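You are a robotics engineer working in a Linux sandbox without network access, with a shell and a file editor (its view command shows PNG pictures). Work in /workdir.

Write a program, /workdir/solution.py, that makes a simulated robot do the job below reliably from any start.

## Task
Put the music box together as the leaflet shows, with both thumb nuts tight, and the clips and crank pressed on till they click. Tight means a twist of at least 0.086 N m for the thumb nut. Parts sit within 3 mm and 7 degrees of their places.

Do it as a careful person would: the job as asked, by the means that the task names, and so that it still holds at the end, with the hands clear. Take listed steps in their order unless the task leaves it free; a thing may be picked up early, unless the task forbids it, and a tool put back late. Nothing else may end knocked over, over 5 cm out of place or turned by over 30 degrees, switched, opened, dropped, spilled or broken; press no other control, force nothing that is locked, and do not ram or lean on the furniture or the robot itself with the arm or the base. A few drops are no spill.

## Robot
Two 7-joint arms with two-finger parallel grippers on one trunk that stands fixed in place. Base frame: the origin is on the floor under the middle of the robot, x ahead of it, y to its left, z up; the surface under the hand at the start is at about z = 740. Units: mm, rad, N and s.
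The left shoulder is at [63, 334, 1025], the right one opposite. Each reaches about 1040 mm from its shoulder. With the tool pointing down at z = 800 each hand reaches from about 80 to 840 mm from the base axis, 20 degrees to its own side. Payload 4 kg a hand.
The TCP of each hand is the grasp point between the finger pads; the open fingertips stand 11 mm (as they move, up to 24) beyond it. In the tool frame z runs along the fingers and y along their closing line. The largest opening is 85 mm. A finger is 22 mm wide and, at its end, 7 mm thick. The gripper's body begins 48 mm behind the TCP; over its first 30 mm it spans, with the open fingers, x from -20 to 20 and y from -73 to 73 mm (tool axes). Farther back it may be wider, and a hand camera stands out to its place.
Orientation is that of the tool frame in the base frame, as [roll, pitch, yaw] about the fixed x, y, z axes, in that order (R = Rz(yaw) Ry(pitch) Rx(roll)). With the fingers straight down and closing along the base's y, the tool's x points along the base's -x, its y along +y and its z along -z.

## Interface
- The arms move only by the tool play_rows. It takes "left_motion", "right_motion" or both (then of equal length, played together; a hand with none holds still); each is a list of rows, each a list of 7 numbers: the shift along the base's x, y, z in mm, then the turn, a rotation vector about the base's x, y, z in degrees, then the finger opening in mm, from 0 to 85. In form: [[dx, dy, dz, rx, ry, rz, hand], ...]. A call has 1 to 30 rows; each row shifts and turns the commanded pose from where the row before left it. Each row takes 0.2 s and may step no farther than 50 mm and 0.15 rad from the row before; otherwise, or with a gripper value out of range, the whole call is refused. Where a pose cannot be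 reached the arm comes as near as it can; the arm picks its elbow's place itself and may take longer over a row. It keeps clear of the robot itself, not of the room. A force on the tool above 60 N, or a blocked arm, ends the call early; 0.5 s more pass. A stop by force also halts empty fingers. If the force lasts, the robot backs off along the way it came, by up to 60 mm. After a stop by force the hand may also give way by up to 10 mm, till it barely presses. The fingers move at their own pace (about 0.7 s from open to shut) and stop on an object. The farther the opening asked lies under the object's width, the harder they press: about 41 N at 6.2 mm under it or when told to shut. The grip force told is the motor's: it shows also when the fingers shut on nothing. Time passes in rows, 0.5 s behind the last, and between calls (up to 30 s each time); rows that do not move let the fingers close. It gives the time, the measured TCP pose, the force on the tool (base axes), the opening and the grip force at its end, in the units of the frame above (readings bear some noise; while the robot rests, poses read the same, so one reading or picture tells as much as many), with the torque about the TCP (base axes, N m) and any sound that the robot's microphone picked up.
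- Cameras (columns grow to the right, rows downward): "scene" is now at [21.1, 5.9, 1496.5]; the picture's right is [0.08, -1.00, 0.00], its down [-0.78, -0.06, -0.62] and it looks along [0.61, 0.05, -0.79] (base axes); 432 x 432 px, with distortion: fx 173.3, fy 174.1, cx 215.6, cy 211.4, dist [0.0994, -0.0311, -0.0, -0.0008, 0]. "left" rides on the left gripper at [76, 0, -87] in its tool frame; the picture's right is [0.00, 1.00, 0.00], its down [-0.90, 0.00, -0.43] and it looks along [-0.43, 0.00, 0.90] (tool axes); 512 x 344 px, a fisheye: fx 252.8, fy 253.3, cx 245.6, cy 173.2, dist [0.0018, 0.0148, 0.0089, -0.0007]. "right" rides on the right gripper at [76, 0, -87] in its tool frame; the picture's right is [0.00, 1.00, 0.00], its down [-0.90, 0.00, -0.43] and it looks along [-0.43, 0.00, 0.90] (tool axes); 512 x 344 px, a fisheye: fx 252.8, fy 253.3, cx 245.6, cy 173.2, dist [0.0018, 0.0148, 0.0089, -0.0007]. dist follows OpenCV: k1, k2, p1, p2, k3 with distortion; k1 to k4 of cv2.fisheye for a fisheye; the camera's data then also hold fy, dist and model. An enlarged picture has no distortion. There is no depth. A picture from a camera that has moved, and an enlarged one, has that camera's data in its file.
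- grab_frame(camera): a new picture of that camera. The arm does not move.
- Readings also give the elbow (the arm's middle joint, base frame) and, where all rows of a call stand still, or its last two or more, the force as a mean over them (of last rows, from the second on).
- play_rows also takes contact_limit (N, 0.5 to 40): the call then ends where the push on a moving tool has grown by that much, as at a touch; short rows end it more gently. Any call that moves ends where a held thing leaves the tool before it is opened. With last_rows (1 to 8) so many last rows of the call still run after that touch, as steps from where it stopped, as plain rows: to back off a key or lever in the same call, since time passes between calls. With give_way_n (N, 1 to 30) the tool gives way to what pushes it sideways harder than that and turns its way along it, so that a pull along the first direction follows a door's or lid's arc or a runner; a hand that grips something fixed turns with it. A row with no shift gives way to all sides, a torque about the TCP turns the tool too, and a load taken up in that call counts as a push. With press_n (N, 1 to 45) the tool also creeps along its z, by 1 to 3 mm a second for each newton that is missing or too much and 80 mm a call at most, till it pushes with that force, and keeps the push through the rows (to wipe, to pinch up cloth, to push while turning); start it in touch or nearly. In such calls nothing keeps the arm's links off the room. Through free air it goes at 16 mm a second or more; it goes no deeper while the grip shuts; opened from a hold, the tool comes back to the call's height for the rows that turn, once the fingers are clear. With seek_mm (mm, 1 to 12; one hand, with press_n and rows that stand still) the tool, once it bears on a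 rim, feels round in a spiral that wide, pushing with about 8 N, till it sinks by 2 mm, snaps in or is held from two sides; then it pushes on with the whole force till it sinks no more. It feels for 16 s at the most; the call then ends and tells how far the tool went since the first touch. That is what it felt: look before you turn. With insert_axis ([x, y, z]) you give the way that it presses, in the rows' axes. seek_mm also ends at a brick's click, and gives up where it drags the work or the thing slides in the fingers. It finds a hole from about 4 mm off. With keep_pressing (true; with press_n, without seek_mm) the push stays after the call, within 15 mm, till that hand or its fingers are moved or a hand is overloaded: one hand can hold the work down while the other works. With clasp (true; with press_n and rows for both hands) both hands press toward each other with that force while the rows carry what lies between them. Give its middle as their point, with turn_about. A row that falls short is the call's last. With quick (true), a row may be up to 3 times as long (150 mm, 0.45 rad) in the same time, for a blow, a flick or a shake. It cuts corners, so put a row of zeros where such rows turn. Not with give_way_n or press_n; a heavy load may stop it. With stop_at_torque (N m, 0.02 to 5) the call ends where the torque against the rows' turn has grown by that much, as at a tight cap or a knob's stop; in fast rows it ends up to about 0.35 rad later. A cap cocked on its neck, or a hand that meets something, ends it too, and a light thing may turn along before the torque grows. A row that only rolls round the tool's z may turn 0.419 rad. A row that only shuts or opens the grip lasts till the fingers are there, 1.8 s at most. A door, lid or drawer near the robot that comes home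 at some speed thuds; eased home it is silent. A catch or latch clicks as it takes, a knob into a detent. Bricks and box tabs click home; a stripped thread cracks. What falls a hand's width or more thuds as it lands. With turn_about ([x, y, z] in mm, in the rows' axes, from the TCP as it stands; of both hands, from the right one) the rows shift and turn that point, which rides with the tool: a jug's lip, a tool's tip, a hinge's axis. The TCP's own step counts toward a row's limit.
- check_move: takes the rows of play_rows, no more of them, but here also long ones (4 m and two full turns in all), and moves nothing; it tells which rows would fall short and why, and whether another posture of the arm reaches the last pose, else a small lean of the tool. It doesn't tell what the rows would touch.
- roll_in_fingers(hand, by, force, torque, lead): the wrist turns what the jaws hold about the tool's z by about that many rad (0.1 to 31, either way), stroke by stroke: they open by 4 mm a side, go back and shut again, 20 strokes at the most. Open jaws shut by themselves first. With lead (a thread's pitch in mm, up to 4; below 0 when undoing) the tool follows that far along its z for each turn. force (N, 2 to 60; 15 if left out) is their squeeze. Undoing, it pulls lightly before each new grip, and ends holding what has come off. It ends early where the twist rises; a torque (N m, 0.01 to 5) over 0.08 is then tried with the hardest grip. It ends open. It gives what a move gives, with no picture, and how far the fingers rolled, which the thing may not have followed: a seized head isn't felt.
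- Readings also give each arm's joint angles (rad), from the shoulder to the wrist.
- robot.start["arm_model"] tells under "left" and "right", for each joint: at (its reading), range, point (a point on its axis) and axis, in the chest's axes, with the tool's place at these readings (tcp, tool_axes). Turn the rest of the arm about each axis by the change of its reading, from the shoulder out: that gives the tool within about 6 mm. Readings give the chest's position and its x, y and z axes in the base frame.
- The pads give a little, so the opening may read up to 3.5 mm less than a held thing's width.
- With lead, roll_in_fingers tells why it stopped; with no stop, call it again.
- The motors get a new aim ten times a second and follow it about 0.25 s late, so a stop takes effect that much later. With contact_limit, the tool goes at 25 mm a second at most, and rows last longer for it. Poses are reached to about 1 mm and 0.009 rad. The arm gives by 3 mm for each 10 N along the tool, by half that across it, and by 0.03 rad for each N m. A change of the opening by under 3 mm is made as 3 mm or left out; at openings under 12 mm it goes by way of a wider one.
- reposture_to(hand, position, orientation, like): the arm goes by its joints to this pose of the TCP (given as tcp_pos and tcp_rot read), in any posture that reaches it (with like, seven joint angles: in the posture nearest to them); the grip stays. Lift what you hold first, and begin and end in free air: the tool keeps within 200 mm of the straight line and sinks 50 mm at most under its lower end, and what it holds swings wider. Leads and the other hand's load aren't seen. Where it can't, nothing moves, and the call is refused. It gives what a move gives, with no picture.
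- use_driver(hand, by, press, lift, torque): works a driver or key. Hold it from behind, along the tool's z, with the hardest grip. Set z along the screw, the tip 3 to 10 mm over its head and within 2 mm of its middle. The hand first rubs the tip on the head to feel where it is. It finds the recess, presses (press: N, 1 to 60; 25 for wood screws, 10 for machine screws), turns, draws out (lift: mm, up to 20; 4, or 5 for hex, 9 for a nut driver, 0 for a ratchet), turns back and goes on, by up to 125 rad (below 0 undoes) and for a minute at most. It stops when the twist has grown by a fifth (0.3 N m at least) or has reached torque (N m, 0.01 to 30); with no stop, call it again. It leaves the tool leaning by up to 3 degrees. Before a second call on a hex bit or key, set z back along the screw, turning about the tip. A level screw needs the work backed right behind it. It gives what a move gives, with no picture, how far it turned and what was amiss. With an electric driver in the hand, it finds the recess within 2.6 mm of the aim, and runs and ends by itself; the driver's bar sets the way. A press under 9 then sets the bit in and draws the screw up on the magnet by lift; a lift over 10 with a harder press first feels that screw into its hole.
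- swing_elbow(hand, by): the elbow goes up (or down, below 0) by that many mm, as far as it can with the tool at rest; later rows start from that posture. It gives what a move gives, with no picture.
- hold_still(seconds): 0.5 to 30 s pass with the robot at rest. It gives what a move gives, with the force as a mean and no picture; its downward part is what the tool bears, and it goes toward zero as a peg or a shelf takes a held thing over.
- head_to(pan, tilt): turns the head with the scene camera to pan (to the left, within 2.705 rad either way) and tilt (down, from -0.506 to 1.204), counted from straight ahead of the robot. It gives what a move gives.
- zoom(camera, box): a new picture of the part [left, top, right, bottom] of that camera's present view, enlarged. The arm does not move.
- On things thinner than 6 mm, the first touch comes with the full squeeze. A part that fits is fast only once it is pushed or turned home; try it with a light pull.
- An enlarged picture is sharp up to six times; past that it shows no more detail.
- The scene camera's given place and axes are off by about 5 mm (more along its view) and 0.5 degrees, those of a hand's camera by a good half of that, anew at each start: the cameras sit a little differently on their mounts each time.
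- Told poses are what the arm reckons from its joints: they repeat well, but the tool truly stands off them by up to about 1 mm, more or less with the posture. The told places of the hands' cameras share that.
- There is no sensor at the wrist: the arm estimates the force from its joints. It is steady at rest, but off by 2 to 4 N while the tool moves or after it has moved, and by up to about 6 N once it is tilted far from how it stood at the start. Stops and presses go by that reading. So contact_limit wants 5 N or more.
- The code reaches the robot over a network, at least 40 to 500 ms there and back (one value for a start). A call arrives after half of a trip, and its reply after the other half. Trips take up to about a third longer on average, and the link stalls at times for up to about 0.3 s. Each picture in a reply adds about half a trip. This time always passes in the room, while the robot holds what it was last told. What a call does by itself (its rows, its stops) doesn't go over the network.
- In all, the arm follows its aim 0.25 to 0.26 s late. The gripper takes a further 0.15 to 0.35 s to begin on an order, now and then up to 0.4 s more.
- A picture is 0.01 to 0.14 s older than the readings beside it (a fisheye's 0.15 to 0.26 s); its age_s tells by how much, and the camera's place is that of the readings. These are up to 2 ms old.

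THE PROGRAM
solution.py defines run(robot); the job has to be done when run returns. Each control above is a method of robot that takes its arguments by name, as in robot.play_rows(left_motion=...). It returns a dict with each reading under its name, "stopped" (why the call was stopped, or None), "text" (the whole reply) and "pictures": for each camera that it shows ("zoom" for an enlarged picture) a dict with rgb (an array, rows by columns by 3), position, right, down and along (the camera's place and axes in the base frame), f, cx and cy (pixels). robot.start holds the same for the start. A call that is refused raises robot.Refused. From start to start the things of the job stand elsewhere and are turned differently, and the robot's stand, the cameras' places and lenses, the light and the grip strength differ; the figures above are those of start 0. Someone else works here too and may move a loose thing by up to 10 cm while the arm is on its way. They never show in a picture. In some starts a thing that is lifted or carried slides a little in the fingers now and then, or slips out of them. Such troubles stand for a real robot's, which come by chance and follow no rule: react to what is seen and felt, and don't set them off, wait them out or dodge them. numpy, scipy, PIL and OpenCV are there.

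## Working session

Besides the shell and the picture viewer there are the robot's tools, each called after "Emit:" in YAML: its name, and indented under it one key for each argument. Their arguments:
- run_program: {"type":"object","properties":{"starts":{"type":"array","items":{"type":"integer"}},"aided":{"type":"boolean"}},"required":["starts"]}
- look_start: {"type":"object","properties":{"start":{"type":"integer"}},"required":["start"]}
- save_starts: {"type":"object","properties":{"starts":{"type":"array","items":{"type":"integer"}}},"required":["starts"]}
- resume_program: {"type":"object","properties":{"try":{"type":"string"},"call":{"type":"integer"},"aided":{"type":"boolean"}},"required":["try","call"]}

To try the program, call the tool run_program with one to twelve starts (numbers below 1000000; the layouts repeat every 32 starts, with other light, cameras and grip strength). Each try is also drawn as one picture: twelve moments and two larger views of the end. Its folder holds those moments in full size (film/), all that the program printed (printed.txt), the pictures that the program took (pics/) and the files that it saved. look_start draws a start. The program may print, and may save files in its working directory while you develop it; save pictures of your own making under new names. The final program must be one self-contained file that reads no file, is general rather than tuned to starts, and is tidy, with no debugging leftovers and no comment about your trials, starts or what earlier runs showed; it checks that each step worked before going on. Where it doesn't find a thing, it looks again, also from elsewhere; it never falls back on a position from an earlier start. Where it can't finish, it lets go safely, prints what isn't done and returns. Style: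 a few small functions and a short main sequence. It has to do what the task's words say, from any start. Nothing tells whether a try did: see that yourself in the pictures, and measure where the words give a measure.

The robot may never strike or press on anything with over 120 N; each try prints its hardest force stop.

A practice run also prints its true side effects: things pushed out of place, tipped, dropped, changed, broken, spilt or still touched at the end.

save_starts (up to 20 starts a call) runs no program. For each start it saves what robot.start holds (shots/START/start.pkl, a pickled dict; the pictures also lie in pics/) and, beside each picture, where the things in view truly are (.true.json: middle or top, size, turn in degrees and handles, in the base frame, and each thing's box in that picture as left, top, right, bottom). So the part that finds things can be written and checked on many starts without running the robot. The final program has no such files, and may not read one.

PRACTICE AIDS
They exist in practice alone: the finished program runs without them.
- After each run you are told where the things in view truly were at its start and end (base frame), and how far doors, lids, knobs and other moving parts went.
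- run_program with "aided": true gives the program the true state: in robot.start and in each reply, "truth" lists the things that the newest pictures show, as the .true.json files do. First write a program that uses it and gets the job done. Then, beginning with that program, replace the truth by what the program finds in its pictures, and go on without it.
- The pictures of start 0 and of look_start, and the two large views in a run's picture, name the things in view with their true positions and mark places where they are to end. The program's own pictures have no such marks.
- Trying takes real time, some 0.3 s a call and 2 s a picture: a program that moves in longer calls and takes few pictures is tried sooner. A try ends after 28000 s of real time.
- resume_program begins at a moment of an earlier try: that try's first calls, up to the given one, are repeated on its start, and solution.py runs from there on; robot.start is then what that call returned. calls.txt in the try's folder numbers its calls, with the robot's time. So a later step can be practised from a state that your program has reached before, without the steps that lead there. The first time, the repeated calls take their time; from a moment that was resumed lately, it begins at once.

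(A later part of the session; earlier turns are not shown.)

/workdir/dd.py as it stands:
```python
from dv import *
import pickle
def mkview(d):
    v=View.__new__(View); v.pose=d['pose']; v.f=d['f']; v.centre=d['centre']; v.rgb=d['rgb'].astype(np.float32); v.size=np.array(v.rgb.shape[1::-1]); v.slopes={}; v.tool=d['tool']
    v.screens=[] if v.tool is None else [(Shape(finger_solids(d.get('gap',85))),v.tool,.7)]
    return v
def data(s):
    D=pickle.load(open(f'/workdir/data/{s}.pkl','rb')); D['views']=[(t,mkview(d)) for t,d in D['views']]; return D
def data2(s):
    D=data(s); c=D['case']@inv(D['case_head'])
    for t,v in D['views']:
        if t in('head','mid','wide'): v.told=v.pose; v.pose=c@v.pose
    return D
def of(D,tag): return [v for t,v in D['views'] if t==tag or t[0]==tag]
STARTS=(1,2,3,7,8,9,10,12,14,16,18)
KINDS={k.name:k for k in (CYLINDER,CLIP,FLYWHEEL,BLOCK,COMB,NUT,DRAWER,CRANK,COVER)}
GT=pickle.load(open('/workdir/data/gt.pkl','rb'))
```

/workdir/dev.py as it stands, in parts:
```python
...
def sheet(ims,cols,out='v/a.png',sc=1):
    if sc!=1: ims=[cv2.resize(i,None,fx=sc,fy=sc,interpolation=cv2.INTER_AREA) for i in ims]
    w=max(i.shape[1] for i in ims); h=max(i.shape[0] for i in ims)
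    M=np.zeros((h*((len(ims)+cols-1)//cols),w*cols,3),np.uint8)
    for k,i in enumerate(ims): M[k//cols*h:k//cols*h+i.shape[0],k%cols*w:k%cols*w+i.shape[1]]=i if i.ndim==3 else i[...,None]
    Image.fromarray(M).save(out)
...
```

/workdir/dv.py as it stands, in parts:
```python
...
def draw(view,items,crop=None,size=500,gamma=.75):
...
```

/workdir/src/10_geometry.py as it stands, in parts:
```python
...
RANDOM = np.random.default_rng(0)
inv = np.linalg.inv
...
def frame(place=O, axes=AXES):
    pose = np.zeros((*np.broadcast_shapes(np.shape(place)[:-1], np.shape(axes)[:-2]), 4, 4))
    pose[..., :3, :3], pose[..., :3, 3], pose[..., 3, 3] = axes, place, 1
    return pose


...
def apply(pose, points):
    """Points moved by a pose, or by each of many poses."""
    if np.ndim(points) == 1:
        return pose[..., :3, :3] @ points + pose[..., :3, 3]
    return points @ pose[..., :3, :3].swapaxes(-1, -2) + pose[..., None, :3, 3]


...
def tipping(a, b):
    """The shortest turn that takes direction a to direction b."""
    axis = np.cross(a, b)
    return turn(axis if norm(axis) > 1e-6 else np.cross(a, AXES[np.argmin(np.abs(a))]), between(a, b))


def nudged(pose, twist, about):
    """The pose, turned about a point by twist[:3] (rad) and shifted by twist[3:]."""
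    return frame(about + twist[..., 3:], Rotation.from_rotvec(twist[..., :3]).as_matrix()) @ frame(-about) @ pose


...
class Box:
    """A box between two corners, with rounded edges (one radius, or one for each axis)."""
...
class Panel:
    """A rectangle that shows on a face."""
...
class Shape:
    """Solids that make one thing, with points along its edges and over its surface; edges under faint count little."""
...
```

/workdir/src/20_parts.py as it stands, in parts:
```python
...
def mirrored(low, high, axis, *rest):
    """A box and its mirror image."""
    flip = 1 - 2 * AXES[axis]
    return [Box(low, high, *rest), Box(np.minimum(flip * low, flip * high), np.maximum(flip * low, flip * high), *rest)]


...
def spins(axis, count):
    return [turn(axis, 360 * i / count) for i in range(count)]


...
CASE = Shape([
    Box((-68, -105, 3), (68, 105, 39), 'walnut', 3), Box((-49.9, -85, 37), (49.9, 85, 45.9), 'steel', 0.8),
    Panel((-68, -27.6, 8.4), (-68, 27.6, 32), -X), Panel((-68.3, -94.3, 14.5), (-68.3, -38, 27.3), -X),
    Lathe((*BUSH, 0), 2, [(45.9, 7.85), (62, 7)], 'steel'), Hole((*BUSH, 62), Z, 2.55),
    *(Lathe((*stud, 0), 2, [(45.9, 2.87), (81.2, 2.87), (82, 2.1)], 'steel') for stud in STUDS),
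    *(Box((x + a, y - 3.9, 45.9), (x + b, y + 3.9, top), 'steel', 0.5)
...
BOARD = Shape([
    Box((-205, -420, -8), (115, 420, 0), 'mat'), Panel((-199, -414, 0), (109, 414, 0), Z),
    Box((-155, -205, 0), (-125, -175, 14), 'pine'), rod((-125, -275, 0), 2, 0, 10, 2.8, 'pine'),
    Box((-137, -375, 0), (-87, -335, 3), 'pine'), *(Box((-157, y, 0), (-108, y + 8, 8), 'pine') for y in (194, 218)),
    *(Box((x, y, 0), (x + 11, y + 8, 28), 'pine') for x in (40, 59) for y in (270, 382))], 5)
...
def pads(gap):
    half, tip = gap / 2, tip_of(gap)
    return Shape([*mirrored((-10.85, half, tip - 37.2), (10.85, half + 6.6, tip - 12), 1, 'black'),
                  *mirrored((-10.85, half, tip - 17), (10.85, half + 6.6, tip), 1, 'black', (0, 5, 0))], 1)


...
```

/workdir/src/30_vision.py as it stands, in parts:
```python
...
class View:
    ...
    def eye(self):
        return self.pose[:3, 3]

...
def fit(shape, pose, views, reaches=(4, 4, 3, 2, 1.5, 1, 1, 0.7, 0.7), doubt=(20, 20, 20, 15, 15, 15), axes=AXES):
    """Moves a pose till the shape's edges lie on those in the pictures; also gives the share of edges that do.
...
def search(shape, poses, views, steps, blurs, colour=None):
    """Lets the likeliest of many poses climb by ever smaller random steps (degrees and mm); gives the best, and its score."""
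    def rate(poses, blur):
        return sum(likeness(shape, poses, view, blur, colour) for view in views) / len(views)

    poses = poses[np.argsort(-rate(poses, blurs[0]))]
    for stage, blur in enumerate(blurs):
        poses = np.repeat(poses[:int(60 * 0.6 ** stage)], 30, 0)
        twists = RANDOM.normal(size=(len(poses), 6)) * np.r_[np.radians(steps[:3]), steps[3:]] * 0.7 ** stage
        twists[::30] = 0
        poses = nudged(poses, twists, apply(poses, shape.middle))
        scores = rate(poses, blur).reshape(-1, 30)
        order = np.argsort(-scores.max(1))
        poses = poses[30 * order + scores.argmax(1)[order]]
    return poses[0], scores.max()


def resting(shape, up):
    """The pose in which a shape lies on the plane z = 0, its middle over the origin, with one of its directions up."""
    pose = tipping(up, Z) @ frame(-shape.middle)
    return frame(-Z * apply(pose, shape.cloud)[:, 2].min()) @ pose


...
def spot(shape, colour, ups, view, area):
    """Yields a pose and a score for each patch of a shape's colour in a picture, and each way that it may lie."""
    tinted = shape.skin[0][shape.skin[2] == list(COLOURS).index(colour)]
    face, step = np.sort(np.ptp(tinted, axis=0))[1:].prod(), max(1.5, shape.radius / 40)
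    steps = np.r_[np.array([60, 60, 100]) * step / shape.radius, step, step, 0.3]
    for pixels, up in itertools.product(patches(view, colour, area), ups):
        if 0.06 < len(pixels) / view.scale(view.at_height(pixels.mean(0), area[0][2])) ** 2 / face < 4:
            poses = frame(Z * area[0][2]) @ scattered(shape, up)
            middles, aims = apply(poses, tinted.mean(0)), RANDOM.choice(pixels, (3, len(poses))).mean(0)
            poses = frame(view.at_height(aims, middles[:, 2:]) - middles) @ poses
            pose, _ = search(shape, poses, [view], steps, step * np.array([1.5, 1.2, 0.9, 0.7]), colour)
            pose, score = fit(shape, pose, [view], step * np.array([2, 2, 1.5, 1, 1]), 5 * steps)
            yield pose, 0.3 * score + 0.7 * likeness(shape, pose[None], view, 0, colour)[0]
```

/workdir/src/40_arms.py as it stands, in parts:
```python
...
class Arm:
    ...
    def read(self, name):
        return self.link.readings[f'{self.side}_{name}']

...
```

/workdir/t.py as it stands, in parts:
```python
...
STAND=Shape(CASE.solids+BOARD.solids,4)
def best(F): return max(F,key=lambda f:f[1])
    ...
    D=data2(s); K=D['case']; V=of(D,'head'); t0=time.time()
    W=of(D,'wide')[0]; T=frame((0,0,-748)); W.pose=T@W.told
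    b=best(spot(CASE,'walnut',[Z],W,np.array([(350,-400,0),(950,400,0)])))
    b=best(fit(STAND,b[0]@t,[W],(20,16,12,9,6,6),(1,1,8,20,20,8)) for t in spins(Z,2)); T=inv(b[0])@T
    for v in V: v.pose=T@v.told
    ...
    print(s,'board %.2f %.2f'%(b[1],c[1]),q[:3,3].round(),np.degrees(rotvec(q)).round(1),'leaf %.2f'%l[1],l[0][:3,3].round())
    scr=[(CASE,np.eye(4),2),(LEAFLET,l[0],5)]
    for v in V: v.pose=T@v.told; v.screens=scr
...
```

View /workdir/v/a.png

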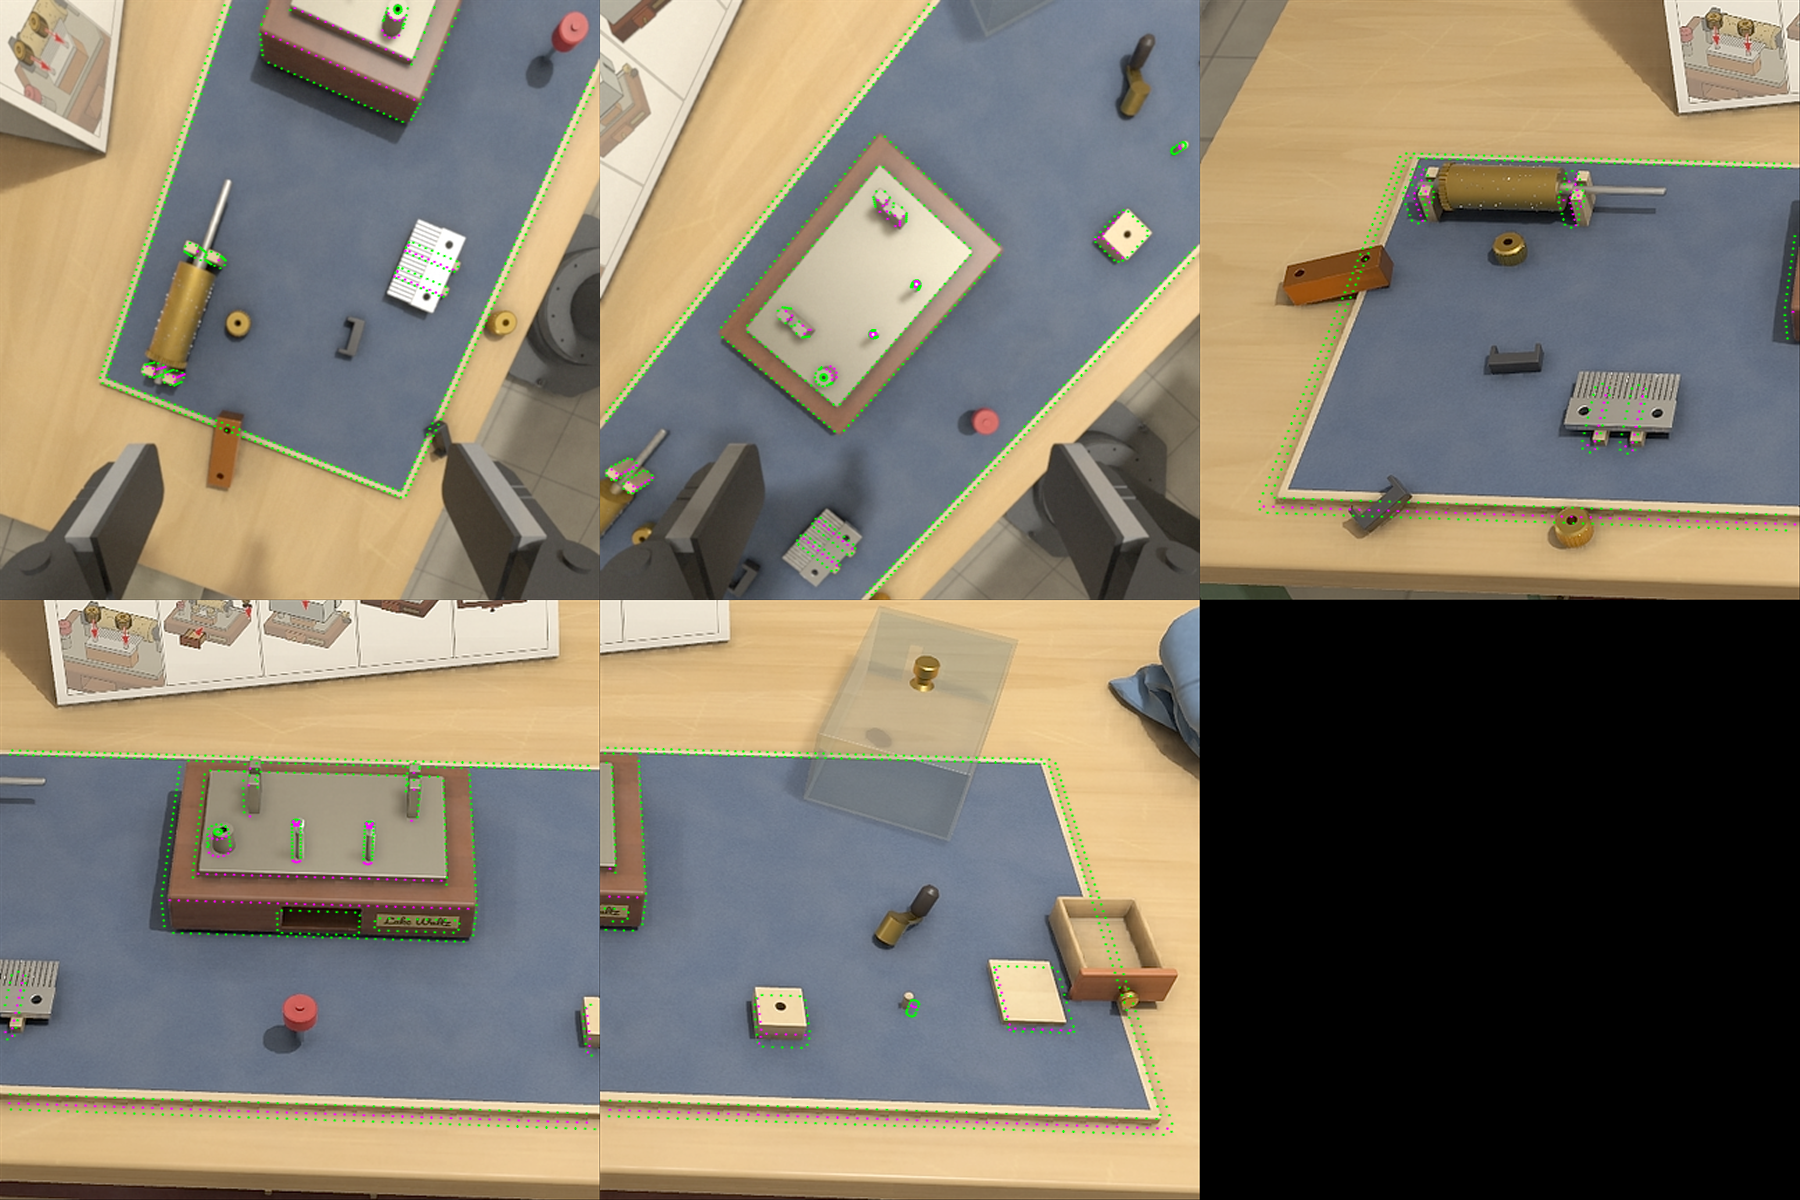

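```bash
cd /workdir && rm -f v/a.png; python3 - <<'E'
p='src/30_vision.py'; s=open(p).read()
s=s.replace('''def resting(''','''def match(shape, pose, views, doubt, colour=None, fine=0.7):
    """Finds a shape near a pose that may be off by so many degrees about, and mm along, the axes."""
    doubt = np.array(doubt, float)
    twists = RANDOM.normal(size=(2500, 6)) * np.r_[np.radians(doubt[:3]), doubt[3:]]
    twists[0] = 0
    blurs = np.geomspace(max(doubt[3:].max() / 2.5, fine), fine * 0.7, 6)
    pose, _ = search(shape, nudged(pose, twists, apply(pose, shape.middle)), views, doubt / 3, blurs, colour)
    return fit(shape, pose, views, fine * np.array([3, 3, 2, 2, 1.5, 1, 1]), doubt)


def resting(''')
s=s.replace("poses[:int(60 * 0.6 ** stage)]","poses[:int(52 * 0.5 ** stage) + 8]")
open(p,'w').write(s)
p='src/20_parts.py'; s=open(p).read()
s=s.replace("Box((-205, -420, -8), (115, 420, 0), 'mat'), Panel((-199, -414, 0), (109, 414, 0), Z),","*CASE.solids, Box((-205, -420, -8), (115, 420, -0.3), 'pine', 2), Box((-199, -414, -1), (109, 414, 0), 'mat'),")
open(p,'w').write(s)
s=open('t.py').read()
a=s.index("    b=best(fit(STAND"); b=s.index("    W.pose=T@W.told\n    l=")
s=s[:a]+'''    P=frame(b[0][:3,3]*(1,1,0),(tipping(b[0][:3,2],Z)@b[0])[:3,:3])
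    b=best(match(BOARD,P@t,[W],(.3,.3,2,8,8,8),'mat',2) for t in spins(Z,2)); T=inv(b[0])@T
    for v in V: v.pose=T@v.told
    c=match(BOARD,np.eye(4),V,(.3,.3,.3,3,3,3),'mat',1.2); T=inv(c[0])@T; q=T@K
'''+s[b:]
s=s.replace("scr=[(CASE,np.eye(4),2)","scr=[(BOARD,np.eye(4),2)")
s=s.replace("    scr=[","""    for view in of(D,'cal'):
        view.screens = [(Shape(mirrored((-12, 50, -60), (9, 70, 6), 1, 'black')), view.tool, 0)]
        r=match(pads(85),view.tool,[view],(.3,.3,.3,3.5,3.5,3.5),fine=.4); print('   cal %.2f'%r[1],(inv(view.tool)@r[0])[:3,3],end='')
    print()
    scr=[""")
open('t.py','w').write(s)
E
python3 t.py
```

```text
1 board 0.70 0.74 [ 1.  2. -7.] [ 0.1 -0.1 -0. ] leaf 0.82 [208.  42.   1.]
   cal 0.85 [-0.9   2.1   0.27]   cal 0.88 [ 2.81  1.05 -6.19]
  nder 0.76 |0.32  comb 0.72 |0.38  lock 0.79 |0.22  awer 0.62 |0.00  over 0.82 |0.39  heel 0.84 |0.00  rank 0.66 |0.48   nut 0.75 0.73 |0.00  clip 0.61 0.68 |0.49 6s
2 board 0.69 0.71 [-2. -2.  8.] [ 0.2 -0.  -0.2] leaf 0.76 [178. 100.  -0.]
   cal 0.85 [ 3.09 -0.24 -3.78]   cal 0.80 [-1.42  1.19  2.22]
  nder 0.71 |0.28  comb 0.74 |0.43  lock 0.83 |0.54  awer 0.74 |0.00  over 0.85 |0.40  heel 0.75 |0.00  rank 0.71 |0.52   nut 0.73 0.74 |0.00  clip 0.77 0.59 |0.46 5s
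3 board 0.73 0.73 [-11.  14.   9.] [0.1 0.2 0.6] leaf 0.80 [209.  17.  -1.]
   cal 0.84 [ 2.59  1.41 -0.3 ]   cal 0.53 [-0.58  1.46 -1.  ]
  nder 0.74 |0.27  comb 0.74 |0.41  lock 0.82 |0.52  awer 0.70 |0.54  over 0.84 |0.47  heel 0.83 |0.00  rank 0.67 |0.43   nut 0.72 0.79 |0.00  clip 0.68 0.66 |0.47 4s
7 board 0.72 0.79 [ 1. -7. -4.] [-0.  -0.2  0.1] leaf 0.79 [154.  87.  -1.]
   cal 0.86 [-0.72  1.93  2.1 ]   cal 0.51 [ 0.92 -1.25  0.88]
  nder 0.71 |0.28  comb 0.74 |0.46  lock 0.88 |0.37  awer 0.76 |0.42  over 0.74 |0.40  heel 0.83 |0.00  rank 0.71 |0.48   nut 0.58 0.75 |0.00  clip 0.59 0.57 |0.45 4s
8 board 0.72 0.73 [ 0.  3. 12.] [ 0.4 -0.3 -0.1] leaf 0.79 [207.  43.  -0.]
   cal 0.87 [ 2.7   1.12 -2.37]   cal 0.82 [ 0.96 -1.67 -2.4 ]
  nder 0.76 |0.24  comb 0.72 |0.46  lock 0.88 |0.39  awer 0.69 |0.00  over 0.83 |0.37  heel 0.71 |0.00  rank 0.75 |0.49   nut 0.76 0.75 |0.00  clip 0.47 0.74 |0.52 5s
9 board 0.67 0.72 [-0. -4. -5.] [-0.3 -0.2 -0.1] leaf 0.84 [177. -16.   2.]
   cal 0.88 [ 0.97 -2.66 -1.34]   cal 0.80 [ 0.68 -0.17 -1.89]
  nder 0.69 |0.33  comb 0.74 |0.45  lock 0.83 |0.59  awer 0.73 |0.35  over 0.85 |0.45  heel 0.72 |0.00  rank 0.70 |0.48   nut 0.75 0.78 |0.00  clip 0.77 0.59 |0.48 5s
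10 board 0.74 0.74 [2. 1. 9.] [ 0.2 -0.5 -0.4] leaf 0.83 [200. -60.   0.]
   cal 0.89 [-0.64  1.04 -0.48]   cal 0.83 [ 3.98  1.7  -3.41]
  nder 0.76 |0.32  comb 0.74 |0.46  lock 0.83 |0.52  awer 0.63 |0.00  over 0.81 |0.46  heel 0.83 |0.00  rank 0.75 |0.47   nut 0.77 0.74 |0.00  clip 0.69 0.65 |0.57 6s
12 board 0.70 0.74 [ 6. -1. -0.] [-0.3 -0.1  0.2] leaf 0.83 [193.  69.   1.]
   cal 0.84 [-4.32 -1.83 -4.25]   cal 0.83 [ 2.67 -0.33 -3.22]
  nder 0.71 |0.36  comb 0.75 |0.38  lock 0.83 |0.51  awer 0.66 |0.00  over 0.84 |0.50  heel 0.74 |0.00  rank 0.68 |0.50   nut 0.76 0.76 |0.00  clip 0.63 0.63 |0.43 5s
14 board 0.68 0.74 [ 1.  5. -2.] [-0.2  0.1  0.3] leaf 0.82 [195.  81.   1.]
   cal 0.89 [ 3.62 -3.81 -6.38]   cal 0.55 [ 1.13  0.62 -4.18]
  nder 0.77 |0.34  comb 0.73 |0.38  lock 0.84 |0.52  awer 0.69 |0.41  over 0.82 |0.45  heel 0.68 |0.00  rank 0.55 |0.51   nut 0.74 0.76 |0.00  clip 0.62 0.57 |0.52 6s
16 board 0.70 0.74 [ 8. -8. -8.] [ 0.2  0.4 -1. ] leaf 0.75 [216.  83.  -0.]
   cal 0.83 [-2.33  0.31  1.27]   cal 0.79 [ 4.35  0.43 -0.83]
  nder 0.73 |0.24  comb 0.75 |0.33  lock 0.79 |0.36  awer 0.75 |0.39  over 0.77 |0.42  heel 0.82 |0.00  rank 0.68 |0.50   nut 0.75 0.68 |0.00  clip 0.69 0.67 |0.40 6s
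18 board 0.70 0.80 [-6.  5.  1.] [ 0.2  0.1 -0.2] leaf 0.83 [208.  73.   0.]
   cal 0.88 [-0.91  0.77  3.99]   cal 0.52 [-1.19 -1.01  2.47]
  nder 0.73 |0.40  comb 0.74 |0.33  lock 0.77 |0.53  awer 0.71 |0.00  over 0.80 |0.41  none flywheel  rank 0.70 |0.50   nut 0.77 0.73 |0.00  clip 0.65 0.74 |0.49 6s
```

```bash
cd /workdir && python3 - <<'E'
p='src/30_vision.py'; s=open(p).read()
s=s.replace("gives the best, and its score.","gives those that end best.").replace("    return poses[0], scores.max()","    return poses")
s=s.replace('''    pose, _ = search(shape, nudged(pose, twists, apply(pose, shape.middle)), views, doubt / 3, blurs, colour)
    return fit(shape, pose, views, fine * np.array([3, 3, 2, 2, 1.5, 1, 1]), doubt)''','''    guesses = search(shape, nudged(pose, twists, apply(pose, shape.middle)), views, doubt / 3, blurs, colour)
    return best(fit(shape, guess, views, fine * np.array([4, 3, 2, 2, 1.5, 1, 1]), doubt) for guess in (pose, *guesses[:5]))''')
s=s.replace("    twists[0] = 0\n    blurs","    blurs")
s=s.replace("pose, _ = search(shape, poses, [view], steps, step * np.array([1.5, 1.2, 0.9, 0.7]), colour)","pose = search(shape, poses, [view], steps, step * np.array([1.5, 1.2, 0.9, 0.7]), colour)[0]")
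s=s.replace("def match(",'''def best(finds):
    """The one of some (pose, score) with the highest score."""
    return max(finds, key=lambda find: find[1], default=(None, 0))


def match(''')
open(p,'w').write(s)
E
cat > t2.py <<'E'
from dd import *
ims=[]
for s in STARTS:
    D=data2(s)
    for view in of(D,'cal'):
        view.screens = [(Shape(mirrored((-12, 50, -60), (9, 70, 6), 1, 'black')), view.tool, 0)]
        sh=pads(85)
        for i in range(4):
            r=match(sh,view.tool,[view],(.3,.3,.3,3.5,3.5,3.5),fine=.5); print('%.2f'%r[1],end=' ')
            if r[1]<.65: ims.append(draw(view,[(sh,r[0])],size=900)[300:750])
        print('|',end='')
    print()
if ims: sheet(ims[:2],1)
E
python3 t2.py
```

```text
0.86 0.86 0.86 0.86 |0.87 0.88 0.87 0.88 |
0.85 0.85 0.85 0.85 |0.80 0.80 0.80 0.80 |
0.84 0.84 0.85 0.85 |0.81 0.82 0.82 0.82 |
0.86 0.86 0.86 0.86 |0.79 0.79 0.79 0.79 |
0.86 0.87 0.87 0.86 |0.82 0.82 0.83 0.83 |
0.88 0.88 0.88 0.88 |0.81 0.81 0.81 0.81 |
0.89 0.89 0.89 0.89 |0.83 0.83 0.82 0.83 |
0.84 0.84 0.84 0.84 |0.83 0.83 0.83 0.83 |
0.89 0.89 0.89 0.89 |0.76 0.76 0.75 0.76 |
0.83 0.83 0.83 0.83 |0.79 0.80 0.80 0.80 |
0.88 0.83 0.88 0.88 |0.75 0.75 0.75 0.75 |
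```

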